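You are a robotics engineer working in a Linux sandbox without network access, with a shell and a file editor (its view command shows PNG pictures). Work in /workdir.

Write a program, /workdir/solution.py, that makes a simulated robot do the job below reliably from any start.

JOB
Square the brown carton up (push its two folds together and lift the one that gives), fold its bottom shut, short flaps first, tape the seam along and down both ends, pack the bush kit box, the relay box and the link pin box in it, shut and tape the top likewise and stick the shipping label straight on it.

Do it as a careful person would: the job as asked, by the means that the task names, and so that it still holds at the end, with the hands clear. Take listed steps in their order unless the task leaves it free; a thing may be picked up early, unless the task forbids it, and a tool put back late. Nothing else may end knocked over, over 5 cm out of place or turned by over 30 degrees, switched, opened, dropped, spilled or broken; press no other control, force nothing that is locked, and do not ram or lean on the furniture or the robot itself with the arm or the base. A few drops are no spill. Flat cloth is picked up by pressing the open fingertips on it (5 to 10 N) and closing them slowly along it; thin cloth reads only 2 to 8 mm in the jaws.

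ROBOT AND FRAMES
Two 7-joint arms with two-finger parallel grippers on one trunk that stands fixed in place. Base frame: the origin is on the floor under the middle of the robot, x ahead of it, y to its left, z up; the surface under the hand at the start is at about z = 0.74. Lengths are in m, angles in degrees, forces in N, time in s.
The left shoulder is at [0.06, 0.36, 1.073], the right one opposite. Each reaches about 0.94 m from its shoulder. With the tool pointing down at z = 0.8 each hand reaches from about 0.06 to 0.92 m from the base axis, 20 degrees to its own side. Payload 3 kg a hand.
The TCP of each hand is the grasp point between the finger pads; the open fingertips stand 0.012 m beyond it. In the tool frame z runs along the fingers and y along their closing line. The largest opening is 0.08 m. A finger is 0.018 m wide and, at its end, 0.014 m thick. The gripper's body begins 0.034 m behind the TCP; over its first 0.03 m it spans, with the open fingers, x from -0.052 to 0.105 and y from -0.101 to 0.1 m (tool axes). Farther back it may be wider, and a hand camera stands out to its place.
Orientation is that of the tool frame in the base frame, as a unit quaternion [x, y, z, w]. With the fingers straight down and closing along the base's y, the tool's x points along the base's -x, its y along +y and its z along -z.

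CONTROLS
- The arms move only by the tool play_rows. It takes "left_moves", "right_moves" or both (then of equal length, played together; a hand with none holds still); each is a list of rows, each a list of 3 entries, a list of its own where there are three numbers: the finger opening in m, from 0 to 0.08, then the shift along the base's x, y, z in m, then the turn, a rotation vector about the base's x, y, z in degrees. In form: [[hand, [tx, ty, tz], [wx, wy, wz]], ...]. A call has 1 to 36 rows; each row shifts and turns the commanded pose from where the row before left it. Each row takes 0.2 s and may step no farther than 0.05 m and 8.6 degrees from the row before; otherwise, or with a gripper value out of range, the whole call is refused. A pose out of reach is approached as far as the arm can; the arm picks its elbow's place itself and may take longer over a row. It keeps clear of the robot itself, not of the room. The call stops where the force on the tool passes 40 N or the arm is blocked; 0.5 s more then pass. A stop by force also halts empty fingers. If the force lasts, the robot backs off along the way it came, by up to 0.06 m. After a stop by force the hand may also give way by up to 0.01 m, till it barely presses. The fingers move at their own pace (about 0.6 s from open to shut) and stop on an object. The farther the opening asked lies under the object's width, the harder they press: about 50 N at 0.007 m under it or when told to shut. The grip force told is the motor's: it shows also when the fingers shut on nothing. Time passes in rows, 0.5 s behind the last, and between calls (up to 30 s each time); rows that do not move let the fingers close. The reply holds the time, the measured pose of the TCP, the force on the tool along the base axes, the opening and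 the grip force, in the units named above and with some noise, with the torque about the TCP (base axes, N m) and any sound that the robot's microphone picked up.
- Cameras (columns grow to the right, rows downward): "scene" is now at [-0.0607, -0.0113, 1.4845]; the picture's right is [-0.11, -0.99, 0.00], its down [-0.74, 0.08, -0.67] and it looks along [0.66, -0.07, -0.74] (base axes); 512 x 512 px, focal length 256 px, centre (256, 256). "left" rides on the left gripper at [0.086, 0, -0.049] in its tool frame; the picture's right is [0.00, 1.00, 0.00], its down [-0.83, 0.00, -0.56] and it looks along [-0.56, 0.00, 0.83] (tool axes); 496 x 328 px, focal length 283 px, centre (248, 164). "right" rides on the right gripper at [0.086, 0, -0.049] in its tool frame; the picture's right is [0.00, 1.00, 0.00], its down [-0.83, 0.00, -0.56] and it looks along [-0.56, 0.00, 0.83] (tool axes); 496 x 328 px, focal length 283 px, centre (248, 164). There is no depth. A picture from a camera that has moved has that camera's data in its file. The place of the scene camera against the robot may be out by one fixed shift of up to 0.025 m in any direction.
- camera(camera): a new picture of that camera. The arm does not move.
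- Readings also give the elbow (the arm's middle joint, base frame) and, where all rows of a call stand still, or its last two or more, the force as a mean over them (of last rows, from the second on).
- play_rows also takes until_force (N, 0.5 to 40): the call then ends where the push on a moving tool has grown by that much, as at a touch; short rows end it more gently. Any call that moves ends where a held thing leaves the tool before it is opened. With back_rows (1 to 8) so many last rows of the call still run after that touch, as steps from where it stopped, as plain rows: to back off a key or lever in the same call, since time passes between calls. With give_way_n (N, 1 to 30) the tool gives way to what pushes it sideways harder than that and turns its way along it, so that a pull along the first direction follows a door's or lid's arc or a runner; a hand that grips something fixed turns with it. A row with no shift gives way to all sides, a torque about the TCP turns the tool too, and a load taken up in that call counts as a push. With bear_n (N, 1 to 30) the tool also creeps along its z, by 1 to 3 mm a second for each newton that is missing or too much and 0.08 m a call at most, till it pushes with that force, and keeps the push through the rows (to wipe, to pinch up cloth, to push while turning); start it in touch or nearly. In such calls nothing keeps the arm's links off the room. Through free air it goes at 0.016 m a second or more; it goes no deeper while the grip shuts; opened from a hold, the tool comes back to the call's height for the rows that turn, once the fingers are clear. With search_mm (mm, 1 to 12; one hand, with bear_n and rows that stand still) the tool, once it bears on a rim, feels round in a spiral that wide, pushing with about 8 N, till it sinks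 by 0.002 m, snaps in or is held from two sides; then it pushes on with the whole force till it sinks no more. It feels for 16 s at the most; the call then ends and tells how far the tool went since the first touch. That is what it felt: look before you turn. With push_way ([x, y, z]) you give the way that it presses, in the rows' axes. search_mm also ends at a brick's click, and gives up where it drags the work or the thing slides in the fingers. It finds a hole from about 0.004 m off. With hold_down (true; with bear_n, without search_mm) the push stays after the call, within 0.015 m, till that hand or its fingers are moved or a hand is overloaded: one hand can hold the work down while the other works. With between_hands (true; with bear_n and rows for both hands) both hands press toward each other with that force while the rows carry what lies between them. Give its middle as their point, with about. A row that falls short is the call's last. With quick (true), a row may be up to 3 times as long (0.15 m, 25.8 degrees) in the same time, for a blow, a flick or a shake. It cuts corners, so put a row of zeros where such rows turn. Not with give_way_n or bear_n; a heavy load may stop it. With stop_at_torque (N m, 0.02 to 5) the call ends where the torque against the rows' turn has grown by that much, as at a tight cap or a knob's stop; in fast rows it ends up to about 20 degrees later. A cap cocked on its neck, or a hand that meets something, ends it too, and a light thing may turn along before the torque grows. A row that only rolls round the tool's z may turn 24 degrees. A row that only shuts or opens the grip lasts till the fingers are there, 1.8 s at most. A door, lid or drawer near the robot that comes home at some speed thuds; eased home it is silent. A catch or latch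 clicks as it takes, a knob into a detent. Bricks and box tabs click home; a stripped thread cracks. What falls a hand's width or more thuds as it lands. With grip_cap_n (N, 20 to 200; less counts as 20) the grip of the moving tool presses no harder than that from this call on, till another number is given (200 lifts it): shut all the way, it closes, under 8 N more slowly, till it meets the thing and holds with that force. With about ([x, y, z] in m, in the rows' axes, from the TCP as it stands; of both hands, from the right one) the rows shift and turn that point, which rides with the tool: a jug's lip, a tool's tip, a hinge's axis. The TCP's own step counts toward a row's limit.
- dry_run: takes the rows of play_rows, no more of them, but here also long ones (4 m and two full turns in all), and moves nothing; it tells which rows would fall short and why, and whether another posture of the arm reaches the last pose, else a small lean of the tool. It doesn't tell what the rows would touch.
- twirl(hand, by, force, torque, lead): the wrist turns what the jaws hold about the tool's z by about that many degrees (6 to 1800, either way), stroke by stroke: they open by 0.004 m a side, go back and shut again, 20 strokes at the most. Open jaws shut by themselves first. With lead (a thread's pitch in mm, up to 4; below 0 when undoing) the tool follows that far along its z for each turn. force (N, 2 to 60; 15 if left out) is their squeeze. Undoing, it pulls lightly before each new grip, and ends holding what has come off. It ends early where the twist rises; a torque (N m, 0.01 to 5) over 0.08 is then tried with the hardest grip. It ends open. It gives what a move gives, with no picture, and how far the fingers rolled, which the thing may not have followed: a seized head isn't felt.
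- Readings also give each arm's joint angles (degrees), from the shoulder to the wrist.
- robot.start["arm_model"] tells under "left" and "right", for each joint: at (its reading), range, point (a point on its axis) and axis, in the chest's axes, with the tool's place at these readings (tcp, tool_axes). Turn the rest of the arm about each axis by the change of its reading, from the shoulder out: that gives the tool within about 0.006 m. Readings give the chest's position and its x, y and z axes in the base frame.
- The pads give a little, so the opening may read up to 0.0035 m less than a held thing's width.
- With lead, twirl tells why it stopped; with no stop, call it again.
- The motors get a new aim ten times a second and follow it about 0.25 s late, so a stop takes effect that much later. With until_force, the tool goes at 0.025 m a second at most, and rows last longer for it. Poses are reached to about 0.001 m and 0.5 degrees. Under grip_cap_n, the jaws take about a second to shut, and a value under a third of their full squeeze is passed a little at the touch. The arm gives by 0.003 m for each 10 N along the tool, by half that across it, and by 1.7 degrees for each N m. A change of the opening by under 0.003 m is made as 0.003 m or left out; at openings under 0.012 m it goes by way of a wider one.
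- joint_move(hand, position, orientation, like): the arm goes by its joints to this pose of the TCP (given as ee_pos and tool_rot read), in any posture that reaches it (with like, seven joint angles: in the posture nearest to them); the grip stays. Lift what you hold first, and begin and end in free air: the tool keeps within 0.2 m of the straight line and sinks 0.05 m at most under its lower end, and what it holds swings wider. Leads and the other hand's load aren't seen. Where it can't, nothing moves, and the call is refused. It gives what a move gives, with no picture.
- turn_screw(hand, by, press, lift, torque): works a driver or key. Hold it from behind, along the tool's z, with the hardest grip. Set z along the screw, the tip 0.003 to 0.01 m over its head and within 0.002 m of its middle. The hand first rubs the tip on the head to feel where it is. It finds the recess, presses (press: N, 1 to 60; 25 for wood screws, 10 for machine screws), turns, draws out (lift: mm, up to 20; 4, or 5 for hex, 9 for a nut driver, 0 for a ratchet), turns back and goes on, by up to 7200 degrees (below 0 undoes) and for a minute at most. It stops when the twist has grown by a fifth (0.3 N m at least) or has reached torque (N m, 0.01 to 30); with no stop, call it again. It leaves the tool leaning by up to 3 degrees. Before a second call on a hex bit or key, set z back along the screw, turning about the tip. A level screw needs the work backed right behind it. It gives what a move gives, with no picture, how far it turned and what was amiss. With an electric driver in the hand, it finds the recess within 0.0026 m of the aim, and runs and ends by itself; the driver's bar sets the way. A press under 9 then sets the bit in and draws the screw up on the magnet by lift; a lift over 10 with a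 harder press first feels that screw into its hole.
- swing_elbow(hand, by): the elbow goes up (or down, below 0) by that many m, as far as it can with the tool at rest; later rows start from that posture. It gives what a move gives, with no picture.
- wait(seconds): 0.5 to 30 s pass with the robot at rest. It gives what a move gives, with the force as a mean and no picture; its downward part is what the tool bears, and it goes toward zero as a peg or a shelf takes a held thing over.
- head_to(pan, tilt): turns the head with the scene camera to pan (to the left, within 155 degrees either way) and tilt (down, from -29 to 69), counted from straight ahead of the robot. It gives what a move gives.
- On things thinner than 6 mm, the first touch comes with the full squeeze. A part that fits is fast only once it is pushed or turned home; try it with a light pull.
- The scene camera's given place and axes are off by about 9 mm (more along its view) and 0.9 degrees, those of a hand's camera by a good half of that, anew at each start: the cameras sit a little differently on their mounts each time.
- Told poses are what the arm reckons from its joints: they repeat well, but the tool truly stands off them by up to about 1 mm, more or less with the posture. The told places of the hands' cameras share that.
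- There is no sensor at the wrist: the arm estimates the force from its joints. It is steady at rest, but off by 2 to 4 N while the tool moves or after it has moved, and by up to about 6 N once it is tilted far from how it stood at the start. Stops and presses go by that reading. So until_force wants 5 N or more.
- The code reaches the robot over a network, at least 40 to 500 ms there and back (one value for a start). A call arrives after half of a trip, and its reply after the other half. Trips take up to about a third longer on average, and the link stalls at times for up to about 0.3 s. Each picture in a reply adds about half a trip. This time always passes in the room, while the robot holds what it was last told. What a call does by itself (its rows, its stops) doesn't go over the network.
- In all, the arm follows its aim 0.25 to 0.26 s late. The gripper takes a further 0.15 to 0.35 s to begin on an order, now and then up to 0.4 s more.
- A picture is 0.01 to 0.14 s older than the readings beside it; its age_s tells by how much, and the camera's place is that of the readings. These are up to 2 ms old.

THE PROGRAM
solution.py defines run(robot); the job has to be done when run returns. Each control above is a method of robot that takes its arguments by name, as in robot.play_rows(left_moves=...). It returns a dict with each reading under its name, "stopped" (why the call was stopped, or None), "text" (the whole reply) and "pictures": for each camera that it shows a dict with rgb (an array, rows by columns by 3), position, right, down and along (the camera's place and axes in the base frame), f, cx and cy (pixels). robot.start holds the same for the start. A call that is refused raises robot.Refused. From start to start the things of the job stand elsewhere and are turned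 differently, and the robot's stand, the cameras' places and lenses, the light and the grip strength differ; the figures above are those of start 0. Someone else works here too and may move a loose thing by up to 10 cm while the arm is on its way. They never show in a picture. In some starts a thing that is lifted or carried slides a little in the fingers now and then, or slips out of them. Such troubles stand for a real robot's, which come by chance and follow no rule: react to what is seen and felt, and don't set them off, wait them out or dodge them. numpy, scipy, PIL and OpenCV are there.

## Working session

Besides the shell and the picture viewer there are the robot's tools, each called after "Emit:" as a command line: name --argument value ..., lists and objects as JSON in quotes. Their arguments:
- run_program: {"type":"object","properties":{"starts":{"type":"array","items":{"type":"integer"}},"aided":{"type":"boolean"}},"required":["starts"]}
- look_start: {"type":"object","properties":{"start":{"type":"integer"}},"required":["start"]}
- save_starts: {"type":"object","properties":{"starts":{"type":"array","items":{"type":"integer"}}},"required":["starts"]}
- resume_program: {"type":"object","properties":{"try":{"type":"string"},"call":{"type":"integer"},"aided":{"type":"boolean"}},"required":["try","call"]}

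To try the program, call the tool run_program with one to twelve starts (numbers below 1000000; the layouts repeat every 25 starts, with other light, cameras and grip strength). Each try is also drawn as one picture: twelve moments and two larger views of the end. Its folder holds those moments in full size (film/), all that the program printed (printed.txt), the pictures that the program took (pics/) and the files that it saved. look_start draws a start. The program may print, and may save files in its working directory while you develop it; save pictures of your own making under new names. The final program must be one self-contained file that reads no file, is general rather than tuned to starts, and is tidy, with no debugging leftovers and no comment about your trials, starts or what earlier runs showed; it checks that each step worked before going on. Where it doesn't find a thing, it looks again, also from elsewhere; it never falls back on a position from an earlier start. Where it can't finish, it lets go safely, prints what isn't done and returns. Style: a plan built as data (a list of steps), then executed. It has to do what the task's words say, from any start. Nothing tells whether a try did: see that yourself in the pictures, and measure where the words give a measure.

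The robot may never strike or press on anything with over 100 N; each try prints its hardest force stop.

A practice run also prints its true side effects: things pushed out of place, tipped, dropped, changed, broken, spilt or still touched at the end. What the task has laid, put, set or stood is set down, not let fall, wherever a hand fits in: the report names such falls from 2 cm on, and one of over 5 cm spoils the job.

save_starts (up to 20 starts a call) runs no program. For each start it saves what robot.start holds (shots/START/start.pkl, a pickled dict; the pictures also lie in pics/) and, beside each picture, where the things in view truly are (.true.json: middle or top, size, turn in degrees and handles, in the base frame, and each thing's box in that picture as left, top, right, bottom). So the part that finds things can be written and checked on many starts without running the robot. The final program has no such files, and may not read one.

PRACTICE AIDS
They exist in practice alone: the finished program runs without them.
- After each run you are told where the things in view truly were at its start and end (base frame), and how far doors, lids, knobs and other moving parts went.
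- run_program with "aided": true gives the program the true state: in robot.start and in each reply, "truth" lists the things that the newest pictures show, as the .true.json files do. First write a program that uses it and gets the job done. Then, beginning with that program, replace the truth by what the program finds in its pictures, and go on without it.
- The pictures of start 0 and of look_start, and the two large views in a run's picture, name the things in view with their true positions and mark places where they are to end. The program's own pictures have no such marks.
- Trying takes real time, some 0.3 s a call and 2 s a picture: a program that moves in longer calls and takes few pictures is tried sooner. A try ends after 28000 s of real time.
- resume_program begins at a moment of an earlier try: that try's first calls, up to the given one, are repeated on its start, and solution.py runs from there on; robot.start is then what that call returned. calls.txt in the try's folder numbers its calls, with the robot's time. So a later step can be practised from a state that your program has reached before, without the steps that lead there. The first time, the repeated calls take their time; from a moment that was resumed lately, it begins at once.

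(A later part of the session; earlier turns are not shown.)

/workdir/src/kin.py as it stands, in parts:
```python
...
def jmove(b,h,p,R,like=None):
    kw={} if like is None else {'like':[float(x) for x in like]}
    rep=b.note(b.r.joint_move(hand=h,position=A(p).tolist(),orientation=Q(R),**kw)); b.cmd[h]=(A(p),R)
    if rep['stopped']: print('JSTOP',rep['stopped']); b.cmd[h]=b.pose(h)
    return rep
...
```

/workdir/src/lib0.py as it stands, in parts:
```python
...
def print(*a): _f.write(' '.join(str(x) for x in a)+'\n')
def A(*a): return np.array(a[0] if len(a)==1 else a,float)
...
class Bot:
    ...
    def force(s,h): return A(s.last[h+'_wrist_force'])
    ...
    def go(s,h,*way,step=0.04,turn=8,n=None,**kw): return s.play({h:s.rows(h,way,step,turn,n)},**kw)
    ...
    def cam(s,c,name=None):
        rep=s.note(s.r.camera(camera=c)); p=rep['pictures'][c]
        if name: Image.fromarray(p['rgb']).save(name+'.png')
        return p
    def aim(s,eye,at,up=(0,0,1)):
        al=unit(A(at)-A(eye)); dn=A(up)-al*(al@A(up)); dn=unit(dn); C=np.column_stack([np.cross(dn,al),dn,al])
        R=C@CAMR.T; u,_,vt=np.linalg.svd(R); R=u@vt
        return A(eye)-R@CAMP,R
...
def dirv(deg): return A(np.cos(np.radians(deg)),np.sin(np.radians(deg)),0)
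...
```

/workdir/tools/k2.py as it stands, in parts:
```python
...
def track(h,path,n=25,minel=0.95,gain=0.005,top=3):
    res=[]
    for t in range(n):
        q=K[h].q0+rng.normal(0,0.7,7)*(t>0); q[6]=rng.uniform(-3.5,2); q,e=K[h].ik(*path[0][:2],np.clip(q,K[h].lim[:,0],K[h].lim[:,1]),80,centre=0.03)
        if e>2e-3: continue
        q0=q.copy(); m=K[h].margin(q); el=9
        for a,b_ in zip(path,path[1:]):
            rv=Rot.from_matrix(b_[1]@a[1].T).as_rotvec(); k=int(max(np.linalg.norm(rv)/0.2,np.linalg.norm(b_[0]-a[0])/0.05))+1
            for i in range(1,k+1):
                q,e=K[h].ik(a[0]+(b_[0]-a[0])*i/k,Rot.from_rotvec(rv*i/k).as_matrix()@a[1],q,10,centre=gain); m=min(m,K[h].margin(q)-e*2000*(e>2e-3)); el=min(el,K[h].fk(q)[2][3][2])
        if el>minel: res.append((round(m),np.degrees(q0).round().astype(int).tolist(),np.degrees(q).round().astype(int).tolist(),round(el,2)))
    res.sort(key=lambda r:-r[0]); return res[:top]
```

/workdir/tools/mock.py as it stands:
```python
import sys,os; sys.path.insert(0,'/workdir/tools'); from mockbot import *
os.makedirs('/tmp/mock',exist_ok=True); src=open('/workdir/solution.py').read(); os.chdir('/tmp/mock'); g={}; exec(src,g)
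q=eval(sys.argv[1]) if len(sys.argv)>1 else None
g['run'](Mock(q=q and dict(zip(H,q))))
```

```bash
cd /workdir; cat > src/ex33.py <<'E'
def run(robot):
    b=Bot(robot); b.grip={'left':0.07,'right':0.03}
    def lab(tag,cam='left'):
        b.truth={}; b.cam(cam,tag); print(tag,b.truth.get('shipping label'),b.force('right'),b.last['right_grip_width'])
    def side(hd,a,cam=1):
        h=dirv(hd); t=np.radians(a); z=h*np.cos(t)-Z*np.sin(t); x=np.cross(Z,h)*cam; return np.column_stack([x,np.cross(z,x),z])
    b.cam('scene'); print(b.truth.get('carton leaflet'))
    p,R=b.aim(A(0.83,0.0,0.98),A(1.05,0.04,0.85)); jmove(b,'right',p,R); b.cam('right','leaf')
    L=A(0.933,-0.275,0.815); h=dirv(19); E=L-h*0.057; R=side(19,30,-1); p=E+h*0.018-R[:,2]*0.012
    jmove(b,'right',p-h*0.05+Z*0.15,R,[10,40,0,90,0,110,100])
    pl,Rl=b.aim(A(0.78,-0.03,1.02),E+h*0.0); jmove(b,'left',pl,Rl); lab('l0')
    b.go('right',(p-h*0.04,R,0.03),step=0.02); b.go('right',(p,R),step=0.005); lab('l1'); b.cam('right','r1')
    b.go('right',(None,None,0.0)); lab('l2'); b.cam('right','r2')
    for k,(a,u) in enumerate(((0.02,0.005),(0.05,0.015),(0.10,0.03),(0.11,0.08))):
        b.go('right',(p-h*a+Z*u,R),step=0.005); lab('m%d'%k)
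    b.cam('right','r3')
E
cat src/lib0.py src/kin.py src/ex33.py > solution.py; python3 tools/mock.py "[[1,31,-3,89,2,60,-7],[-86,40,97,124,-32,52,-34]]"
```

```text
  1 r m12 e60 z1.00 [25,76,-4,19,-3,59,16]  <<<
  2 r m 0 e0 z0.97 [-21,44,36,82,124,-3,119]  <<<
  3 l m33 e40 z1.01 [25,61,13,40,0,63,-39]  <<<
  4 r m 2 e0 z0.82 [-11,58,22,75,139,9,106]  <<<
  5 r m 6 e0 z0.82 [-12,68,31,59,124,0,113]  
  6 r m 6 e0 z0.82 [-12,68,32,59,124,-1,112]  
  7 r m 9 e0 z0.82 [-14,63,29,67,135,3,104]  
  8 r m16 e0 z0.83 [-16,56,27,78,143,7,98]  
  9 r m15 e0 z0.84 [-22,47,28,93,148,13,93]  
 10 r m16 e0 z0.86 [-26,41,33,96,147,9,95]  
```

```bash
cd /workdir; cat > /tmp/t.py <<'E'
__name__='x'; exec(open('tools/k2.py').read())
def side(hd,a,cam=1):
    h=dirv(hd); t=np.radians(a); z=h*np.cos(t)-Z*np.sin(t); x=np.cross(Z,h)*cam; return np.column_stack([x,np.cross(z,x),z])
for L,hd in((A(0.933,-0.275,0.815),19),(A(0.71,-0.29,0.815),13),(A(0.87,-0.17,0.815),-31)):
  for cam in(1,-1):
    h=dirv(hd); E=L-h*0.057; R=side(hd,30,cam); p=E+h*0.018-R[:,2]*0.012
    path=[(p-h*0.05+Z*0.15,R),(p-h*0.04,R),(p,R),(p-h*0.1+Z*0.03,R),(p-h*0.1+Z*0.12,R),(A(0.62,-0.02,0.90),side(27,45,cam))]
    print(hd,cam,*track('right',path,n=14,top=1))
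E
python3 /tmp/t.py
```

```text
19 1 (9, [141, -56, -134, 83, -123, -2, -192], [149, -50, -118, 117, -122, 29, -181], np.float64(1.06))
19 -1 (12, [56, 62, -68, 97, 133, 44, -183], [94, 51, -61, 116, 122, 22, -170], np.float64(1.08))
13 1 (0, [60, 6, -54, 136, 157, 21, -67], [58, 32, -22, 105, 144, 0, -38], np.float64(1.28))
13 -1 (-13, [94, 37, -86, 141, 144, 37, -209], [95, 52, -61, 116, 122, 22, -170], np.float64(1.19))
-31 1 (39, [0, 40, 32, 93, -98, 60, -154], [-8, 33, 36, 113, -124, 12, -162], np.float64(1.17))
-31 -1 (37, [10, 37, 19, 93, -92, 54, 26], [3, 30, 23, 111, -127, 7, 27], np.float64(1.17))
```

```bash
cd /workdir; sed -i 's/n=14,top=1/n=40,top=2,minel=0.85/' /tmp/t.py; sed -i 's/q=K\[h\].q0+rng.normal(0,0.7,7)\*(t>0); q\[6\]=rng.uniform(-3.5,2); q,e=K\[h\].ik(\*path/q=np.radians([rng.uniform(-90,60),rng.uniform(0,80),rng.uniform(-40,120),90,rng.uniform(-140,140),50,0]); q[6]=rng.uniform(-3.5,2); q,e=K[h].ik(*path/; s/round(el,2)/float(round(el,2))/' tools/k2.py; time python3 /tmp/t.py
```

```text
19 1 (20, [45, 48, -50, 95, 126, 33, -14], [72, 36, -36, 110, 130, 5, -15], 1.12) (5, [-34, 53, 39, 79, -134, -6, -175], [-25, 43, 55, 116, -122, 23, -175], 1.06)
19 -1 (13, [-46, 62, 56, 87, -118, 4, -26], [-35, 56, 67, 118, -123, 34, -5], 1.05) (12, [-48, 65, 60, 88, -117, 7, -30], [-36, 58, 69, 119, -124, 36, -7], 1.04)
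13 1 (-14, [54, 5, -48, 136, 157, 21, -69], [56, 32, -20, 105, 147, -1, -42], 1.29) (-47, [37, 4, -31, 136, 158, 21, -72], [53, 32, -18, 104, 153, -2, -49], 1.3)
13 -1 (-20, [96, 52, -87, 143, 144, 45, -196], [97, 56, -65, 117, 122, 25, -166], 1.17) (-31, [97, 64, -88, 145, 144, 52, -186], [100, 60, -68, 117, 122, 29, -163], 1.13)
-31 1 (39, [5, 38, 26, 93, -95, 57, -154], [-2, 32, 29, 112, -125, 10, -158], 1.17) (39, [1, 40, 32, 93, -98, 60, -154], [-8, 33, 35, 113, -124, 12, -162], 1.17)
-31 -1 (40, [3, 39, 29, 93, -96, 58, 26], [-5, 32, 32, 112, -124, 11, 20], 1.17) (40, [3, 39, 28, 93, -96, 58, 26], [-5, 32, 32, 112, -124, 11, 21], 1.17)
real	0m7.408s
user	0m7.370s
sys	0m0.094s
```

```bash
cd /workdir; cat > /tmp/t.py <<'E'
__name__='x'; exec(open('tools/k2.py').read())
def side(hd,a,cam=1):
    h=dirv(hd); t=np.radians(a); z=h*np.cos(t)-Z*np.sin(t); x=np.cross(Z,h)*cam; return np.column_stack([x,np.cross(z,x),z])
for F,hd in((A(0.958,-0.266,0.815),19),(A(0.73,-0.30,0.815),13),(A(0.74,-0.25,0.815),-2),(A(0.85,-0.48,0.815),0),(A(0.82,-0.39,0.815),0),(A(0.85,-0.32,0.815),-27)):
  for a in(30,45):
    h=dirv(hd); E=F-h*0.084; R=side(hd,a,1); p=E+h*0.018-R[:,2]*0.012
    path=[(p-h*0.04+Z*0.05,R),(p-h*0.04,R),(p,R),(p-h*0.1+Z*0.03,R),(p-h*0.1+Z*0.06,R)]
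    print(F[:2],hd,a,*track('right',path,n=40,top=1,minel=0.85))
E
python3 /tmp/t.py
```

```text
[ 0.958 -0.266] 19 30 (23, [11, 48, -7, 84, 132, 18, -45], [9, 38, -7, 100, 138, 23, -54], 1.15)
[ 0.958 -0.266] 19 45 (37, [10, 48, -2, 85, 80, 9, 4], [-1, 39, 10, 97, 93, 4, -16], 1.15)
[ 0.73 -0.3 ] 13 30 (1, [48, 23, -44, 137, 159, 38, -62], [52, 12, -49, 148, 159, 39, -70], 1.29)
[ 0.73 -0.3 ] 13 45 (20, [57, 27, -49, 131, 137, 23, -36], [65, 17, -58, 142, 141, 22, -46], 1.28)
[ 0.74 -0.25] -2 30 (7, [-43, 31, 53, 135, -152, 43, -129], [-48, 21, 60, 146, -151, 44, -121], 1.27)
[ 0.74 -0.25] -2 45 (27, [-52, 38, 61, 131, -130, 34, -156], [-59, 29, 68, 141, -132, 32, -148], 1.24)
[ 0.85 -0.48] 0 30 (8, [12, 35, -23, 111, 152, 27, -57], [14, 26, -25, 124, 154, 31, -62], 1.24)
[ 0.85 -0.48] 0 45 (34, [37, 46, -48, 109, 120, 26, -10], [41, 37, -51, 121, 125, 26, -19], 1.2)
[ 0.82 -0.39] 0 30 (-8, [60, 53, -61, 121, 159, 36, -28], [69, 47, -66, 133, 161, 39, -32], 1.18)
[ 0.82 -0.39] 0 45 (27, [-115, -62, 112, 119, 129, 36, 6], [-106, -57, 108, 131, 132, 37, 1], 1.15)
[ 0.85 -0.32] -27 30 (51, [28, 36, -18, 108, -110, 29, -126], [33, 28, -18, 118, -110, 33, -124], 1.24)
[ 0.85 -0.32] -27 45 (55, [1, 34, 8, 107, -93, 27, -154], [4, 26, 9, 117, -94, 29, -148], 1.24)
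```

```bash
cd /workdir; python3 - <<'E'
s=open('src/ex33.py').read()
s=s.replace("R=side(19,30,-1)","R=side(19,45,1)").replace("[10,40,0,90,0,110,100]","[10,48,-2,85,80,9,4]")
s=s.replace("b.aim(A(0.83,0.0,0.98),A(1.05,0.04,0.85)); jmove(b,'right',p,R)","b.aim(A(0.80,-0.08,1.03),A(1.05,0.04,0.85),up=(0,0,-1)); jmove(b,'right',p,R)")
s=s.replace("b.aim(A(0.78,-0.03,1.02),E+h*0.0)","b.aim(A(0.76,-0.10,0.99),E,up=(0,0,-1))")
open('src/ex33.py','w').write(s)
E
cat src/lib0.py src/kin.py src/ex33.py > solution.py; python3 tools/mock.py "[[1,31,-3,89,2,60,-7],[-86,40,97,124,-32,52,-34]]"
```

```text
  1 r m 0 e7 z0.88 [70,85,-73,82,-164,40,62]  <<<
  2 r m46 e0 z1.00 [15,36,-10,94,67,14,19]  
  3 l m30 e0 z0.86 [11,69,36,62,117,28,21]  
  4 r m39 e0 z0.85 [7,55,2,81,85,6,-4] gap -0.017 hand/fore <<<
  5 r m37 e0 z0.85 [12,61,-5,71,74,10,12] gap -0.027 hand/fore <<<
  6 r m37 e0 z0.85 [12,61,-5,71,74,10,12] gap -0.027 hand/fore <<<
  7 r m38 e0 z0.85 [10,57,-1,77,79,8,5] gap -0.026 hand/fore <<<
  8 r m39 e0 z0.85 [6,51,3,84,87,6,-6] gap -0.020 hand/fore <<<
  9 r m38 e0 z0.86 [2,43,6,95,101,6,-23] gap -0.004 hand/fore <<<
 10 r m38 e0 z0.88 [3,35,5,101,92,6,-13] gap 0.029 hand/fore 
```

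```bash
cd /workdir; ls; ls src tools; cat src/lib0.py; cat src/kin.py
```

```text
pics
runs
shots
solution.py
src
start0
tools
view
src:
ex1.py
ex10.py
ex11.py
ex12.py
ex13.py
ex14.py
ex15.py
ex16.py
ex17.py
ex18.py
ex19.py
ex2.py
ex20.py
ex21.py
ex22.py
ex23.py
ex24.py
ex25.py
ex26.py
ex27.py
ex28.py
ex29.py
ex3.py
ex30.py
ex31.py
ex32.py
ex33.py
ex4.py
ex5.py
ex6.py
ex7.py
ex8.py
ex9.py
kin.py
lib0.py

tools:
L
M
crop.py
hand.py
k1.py
k2.py
k3.py
mock.py
mockbot.py
mont.py
summ.py
tile.py
tri.py
import numpy as np, time
from scipy.spatial.transform import Rotation as Rot
from PIL import Image
_f=open('log.txt','w',buffering=1)
def print(*a): _f.write(' '.join(str(x) for x in a)+'\n')
def A(*a): return np.array(a[0] if len(a)==1 else a,float)
def unit(v): v=A(v); return v/np.linalg.norm(v)
def frame(z,y):
    z=unit(z); y=A(y); y=unit(y-z*(y@z)); return np.column_stack([np.cross(y,z),y,z])
def rot(axis,deg): return Rot.from_rotvec(unit(axis)*np.radians(deg)).as_matrix()
DOWN=frame([0,0,-1],[0,1,0])
CAMP=A(0.086,0,-0.049); CAMR=np.column_stack([[0,1,0],[-0.8271,0,-0.562],[-0.562,0,0.8271]])
class Bot:
    def __init__(s,robot):
        s.ramp=False; s.strict=True; s.r=robot; s.last=robot.start; s.truth={}
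        s.grip={h:0.0 if robot.start[h+'_grasp_force']>10 else min(0.08,round(robot.start[h+'_grip_width'],3)) for h in('left','right')}
        s.note(robot.start); s.cmd={h:s.pose(h) for h in('left','right')}
    def note(s,rep):
        s.last={**s.last,**rep}
        for t in (rep.get('truth') or []) if not isinstance(rep.get('truth'),dict) else rep['truth']['things']: s.truth[t['name']]=t
        return rep
    def pose(s,h): return A(s.last[h+'_ee_pos']),Rot.from_quat(s.last[h+'_tool_rot']).as_matrix()
    def force(s,h): return A(s.last[h+'_wrist_force'])
    def rows(s,h,way,step=0.04,turn=8,n=None):
        p,R=s.cmd[h]; out=[]
        for w in way:
            q=p if w[0] is None else A(w[0]); Q=R if w[1] is None else w[1]
            g0=s.grip[h]; g=g0 if len(w)<3 or w[2] is None else w[2]; s.grip[h]=g
            rv=Rot.from_matrix(Q@R.T).as_rotvec(degrees=True)
            k=max(1,int(np.ceil(np.linalg.norm(q-p)/step)),int(np.ceil(np.linalg.norm(rv)/turn))) if n is None else n
            out+=[[float(g0+(g-g0)*(i+1)/k if s.ramp else g),((q-p)/k).tolist(),(rv/k).tolist()] for i in range(k)]
            p,R=q,Q
        s.cmd[h]=(p,R)
        return out
    def play(s,rows,**kw):
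        n=max(len(v) for v in rows.values())
        for h in rows: rows[h]=rows[h]+[[rows[h][-1][0],[0,0,0],[0,0,0]]]*(n-len(rows[h]))
        for i in range(0,n,36):
            rep=s.note(s.r.play_rows(**{h+'_moves':v[i:i+36] for h,v in rows.items()},**kw))
            far=[k for k in rep if 'out of reach' in k]
            if far:
                print('FAR',far[0][:5],rep[far[0]])
                if s.strict: raise SystemExit
            snd=[l for l in rep['text'].split('\n') if 'sound' in l or 'heard' in l]
            if snd: print('SOUND',snd)
            if rep['stopped'] or far or any(k in kw for k in('bear_n','give_way_n')):
                for h in (('left','right') if rep['stopped'] and 'limit' in rep['stopped'] else rows): s.cmd[h]=s.pose(h)
            if rep['stopped']: print('STOP',rep['stopped'][:130]); break
        return rep
    def go(s,h,*way,step=0.04,turn=8,n=None,**kw): return s.play({h:s.rows(h,way,step,turn,n)},**kw)
    def both(s,l,r,step=0.04,turn=8,n=None,**kw): return s.play({'left':s.rows('left',l,step,turn,n),'right':s.rows('right',r,step,turn,n)},**kw)
    def cam(s,c,name=None):
        rep=s.note(s.r.camera(camera=c)); p=rep['pictures'][c]
        if name: Image.fromarray(p['rgb']).save(name+'.png')
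        return p
    def aim(s,eye,at,up=(0,0,1)):
        al=unit(A(at)-A(eye)); dn=A(up)-al*(al@A(up)); dn=unit(dn); C=np.column_stack([np.cross(dn,al),dn,al])
        R=C@CAMR.T; u,_,vt=np.linalg.svd(R); R=u@vt
        return A(eye)-R@CAMP,R
    def show(s,tag=''):
        print(tag,'t=%.1f'%s.last['clock'],*[f"{h[0]}: p{np.round(s.last[h+'_ee_pos'],4).tolist()} e{np.round((s.pose(h)[0]-s.cmd[h][0])*1000).astype(int).tolist()} F{s.last[h+'_wrist_force']} g{s.last[h+'_grip_width']}/{s.last[h+'_grasp_force']}" for h in('left','right')])
    def tr(s,cam='scene',name=None,keys=('carton',)):
        s.truth={}; p=s.cam(cam,name)
        o=[]
        for n,t in s.truth.items():
            if any(k in n for k in keys):
                n=n.replace('brown carton','C').replace(' bottom flap','B').replace(' top flap','T')
                o.append(f"{n}={t['now']}" if 'now' in t else f"{n}@{t.get('centre',t.get('top'))},{t.get('yaw')},{t.get('tilt')}")
        print('   ','; '.join(sorted(o))); return p
Z=A(0,0,1)
def dirv(deg): return A(np.cos(np.radians(deg)),np.sin(np.radians(deg)),0)
def status(b,tag,q=False): print(tag,*[f"{h[0]} F{np.round(b.force(h)).astype(int).tolist()}"+(f" e{np.round((b.pose(h)[0]-b.cmd[h][0])*1000).astype(int).tolist()} q{np.round(b.last[h+'_joint angles']).astype(int).tolist()};" if q else '') for h in('left','right')])
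def skew(v): return np.array([[0,-v[2],v[1]],[v[2],0,-v[0]],[-v[1],v[0],0]])
class Kin:
    def __init__(s,start,h):
        m=start['arm_model'][h]; o=A(start['chest position'])
        s.q0=np.radians(m['at']); s.lim=np.radians(m['range']); s.pt=A(m['point'])+o
        s.ax=np.array([unit(a) for a in m['axis']]); s.K=[skew(a) for a in s.ax]; s.K2=[k@k for k in s.K]
        s.tcp=A(m['tcp'])+o; u,_,vt=np.linalg.svd(A(m['tool_axes']).T); s.R0=u@vt
    def fk(s,q):
        R=np.eye(3); t=np.zeros(3); P=[];X=[]
        for i in range(7):
            P.append(R@s.pt[i]+t); X.append(R@s.ax[i]); d=q[i]-s.q0[i]
            Q=np.eye(3)+np.sin(d)*s.K[i]+(1-np.cos(d))*s.K2[i]
            t=t+R@(s.pt[i]-Q@s.pt[i]); R=R@Q
        return R@s.tcp+t,R@s.R0,np.array(P),np.array(X)
    def ik(s,p,R,q,iters=60,centre=0.1):
        q=q.copy(); mid=s.lim.mean(1); half=(s.lim[:,1]-s.lim[:,0])/2
        for it in range(iters):
            a,B,P,X=s.fk(q); e=np.r_[p-a,0.3*Rot.from_matrix(R@B.T).as_rotvec()]
            J=np.vstack([np.cross(X,a-P).T,0.3*X.T]); Ji=J.T@np.linalg.inv(J@J.T+1e-4*np.eye(6))
            x=(q-mid)/half; g=-centre*x**5*3 if it<iters-8 else 0*x
            dq=Ji@e+(np.eye(7)-Ji@J)@g; dq*=min(1,0.3/max(1e-9,abs(dq).max()))
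            q=np.clip(q+dq,s.lim[:,0],s.lim[:,1])
            if abs(dq).max()<1e-4: break
        return q,np.linalg.norm(e)
    def margin(s,q): return np.degrees(np.minimum(q-s.lim[:,0],s.lim[:,1]-q).min())
def Q(R): return Rot.from_matrix(R).as_quat().tolist()
def jmove(b,h,p,R,like=None):
    kw={} if like is None else {'like':[float(x) for x in like]}
    rep=b.note(b.r.joint_move(hand=h,position=A(p).tolist(),orientation=Q(R),**kw)); b.cmd[h]=(A(p),R)
    if rep['stopped']: print('JSTOP',rep['stopped']); b.cmd[h]=b.pose(h)
    return rep
def gunframe(d,psi):
    c,s=np.cos(np.radians(psi)),np.sin(np.radians(psi))
    gx=-Z*c-d*s; gy=-(d*c-Z*s); return np.column_stack([gx,gy,np.cross(gx,gy)])
def tool(heading,tilt,cam=1):
    h=dirv(heading); t=np.radians(tilt); z=h*np.sin(t)-Z*np.cos(t); x=cam*(h*np.cos(t)+Z*np.sin(t))
    return np.column_stack([x,np.cross(z,x),z])
GP=A(-0.06,-0.0185,0.003); RO=A(0.141,-0.05,0)
def gp(roller,d,psi):
    G=gunframe(d,psi); return roller+G@(GP-RO),G@DOWN
def extra(b): return [l for l in b.last['text'].split('\n') if not l.startswith(('left_','right_','chest','head','clock'))]
```

```bash
cd /workdir; cat src/ex33.py; cat tools/mock.py; cat tools/k2.py; cat tools/M
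```

```text
def run(robot):
    b=Bot(robot); b.grip={'left':0.07,'right':0.03}
    def lab(tag,cam='left'):
        b.truth={}; b.cam(cam,tag); print(tag,b.truth.get('shipping label'),b.force('right'),b.last['right_grip_width'])
    def side(hd,a,cam=1):
        h=dirv(hd); t=np.radians(a); z=h*np.cos(t)-Z*np.sin(t); x=np.cross(Z,h)*cam; return np.column_stack([x,np.cross(z,x),z])
    b.cam('scene'); print(b.truth.get('carton leaflet'))
    p,R=b.aim(A(0.80,-0.08,1.03),A(1.05,0.04,0.85),up=(0,0,-1)); jmove(b,'right',p,R); b.cam('right','leaf')
    L=A(0.933,-0.275,0.815); h=dirv(19); E=L-h*0.057; R=side(19,45,1); p=E+h*0.018-R[:,2]*0.012
    jmove(b,'right',p-h*0.05+Z*0.15,R,[10,48,-2,85,80,9,4])
    pl,Rl=b.aim(A(0.76,-0.10,0.99),E,up=(0,0,-1)); jmove(b,'left',pl,Rl); lab('l0')
    b.go('right',(p-h*0.04,R,0.03),step=0.02); b.go('right',(p,R),step=0.005); lab('l1'); b.cam('right','r1')
    b.go('right',(None,None,0.0)); lab('l2'); b.cam('right','r2')
    for k,(a,u) in enumerate(((0.02,0.005),(0.05,0.015),(0.10,0.03),(0.11,0.08))):
        b.go('right',(p-h*a+Z*u,R),step=0.005); lab('m%d'%k)
    b.cam('right','r3')
import sys,os; sys.path.insert(0,'/workdir/tools'); from mockbot import *
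os.makedirs('/tmp/mock',exist_ok=True); src=open('/workdir/solution.py').read(); os.chdir('/tmp/mock'); g={}; exec(src,g)
q=eval(sys.argv[1]) if len(sys.argv)>1 else None
g['run'](Mock(q=q and dict(zip(H,q))))
import pickle
exec(open('src/lib0.py').read().replace("open('log.txt','w',buffering=1)","__import__('sys').stdout")); exec(open('src/kin.py').read())
st=pickle.load(open('shots/0/start.pkl','rb')); K={h:Kin(st,h) for h in('left','right')}
rng=np.random.default_rng(0)
def best(h,p,R,n=12):
    res=[]
    for t in range(n):
        q=K[h].q0+rng.normal(0,0.6,7)*(t>0); q[6]=rng.uniform(-3.5,2); q,e=K[h].ik(p,R,np.clip(q,K[h].lim[:,0],K[h].lim[:,1]),100)
        if e<2e-3 and K[h].fk(q)[2][3][2]>1.0: res.append((K[h].margin(q),q))
    res.sort(key=lambda r:-r[0])
    return (round(res[0][0]),np.degrees(res[0][1]).round().astype(int).tolist()) if res else None
if __name__=='__main__':
    C=A(0.699,0.067,0.92); d=dirv(25)
    for s in (0.04,0.07):
      for hd,t in((60,45),(60,30),(45,30),(80,45),(80,60),(60,60)):
        R=tool(hd,t); print(s,hd,t,best('right',C+d*s-R[:,2]*0.012,R))
def track(h,path,n=25,minel=0.95,gain=0.005,top=3):
    res=[]
    for t in range(n):
        q=np.radians([rng.uniform(-90,60),rng.uniform(0,80),rng.uniform(-40,120),90,rng.uniform(-140,140),50,0]); q[6]=rng.uniform(-3.5,2); q,e=K[h].ik(*path[0][:2],np.clip(q,K[h].lim[:,0],K[h].lim[:,1]),80,centre=0.03)
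        if e>2e-3: continue
        q0=q.copy(); m=K[h].margin(q); el=9
        for a,b_ in zip(path,path[1:]):
            rv=Rot.from_matrix(b_[1]@a[1].T).as_rotvec(); k=int(max(np.linalg.norm(rv)/0.2,np.linalg.norm(b_[0]-a[0])/0.05))+1
            for i in range(1,k+1):
                q,e=K[h].ik(a[0]+(b_[0]-a[0])*i/k,Rot.from_rotvec(rv*i/k).as_matrix()@a[1],q,10,centre=gain); m=min(m,K[h].margin(q)-e*2000*(e>2e-3)); el=min(el,K[h].fk(q)[2][3][2])
        if el>minel: res.append((round(m),np.degrees(q0).round().astype(int).tolist(),np.degrees(q).round().astype(int).tolist(),float(round(el,2))))
    res.sort(key=lambda r:-r[0]); return res[:top]
#!/bin/bash
W=400 /workdir/tools/L ${1:-80} | sed 's/; red tape.*//' | awk '/^SOUND/{printf "(%s) ",$0; next}1' | sed "s/SOUND \['heard: //g; s/'\]//g"; d=$(ls -d /workdir/runs/*/ | tail -1); tail -1 $d/calls.txt
```

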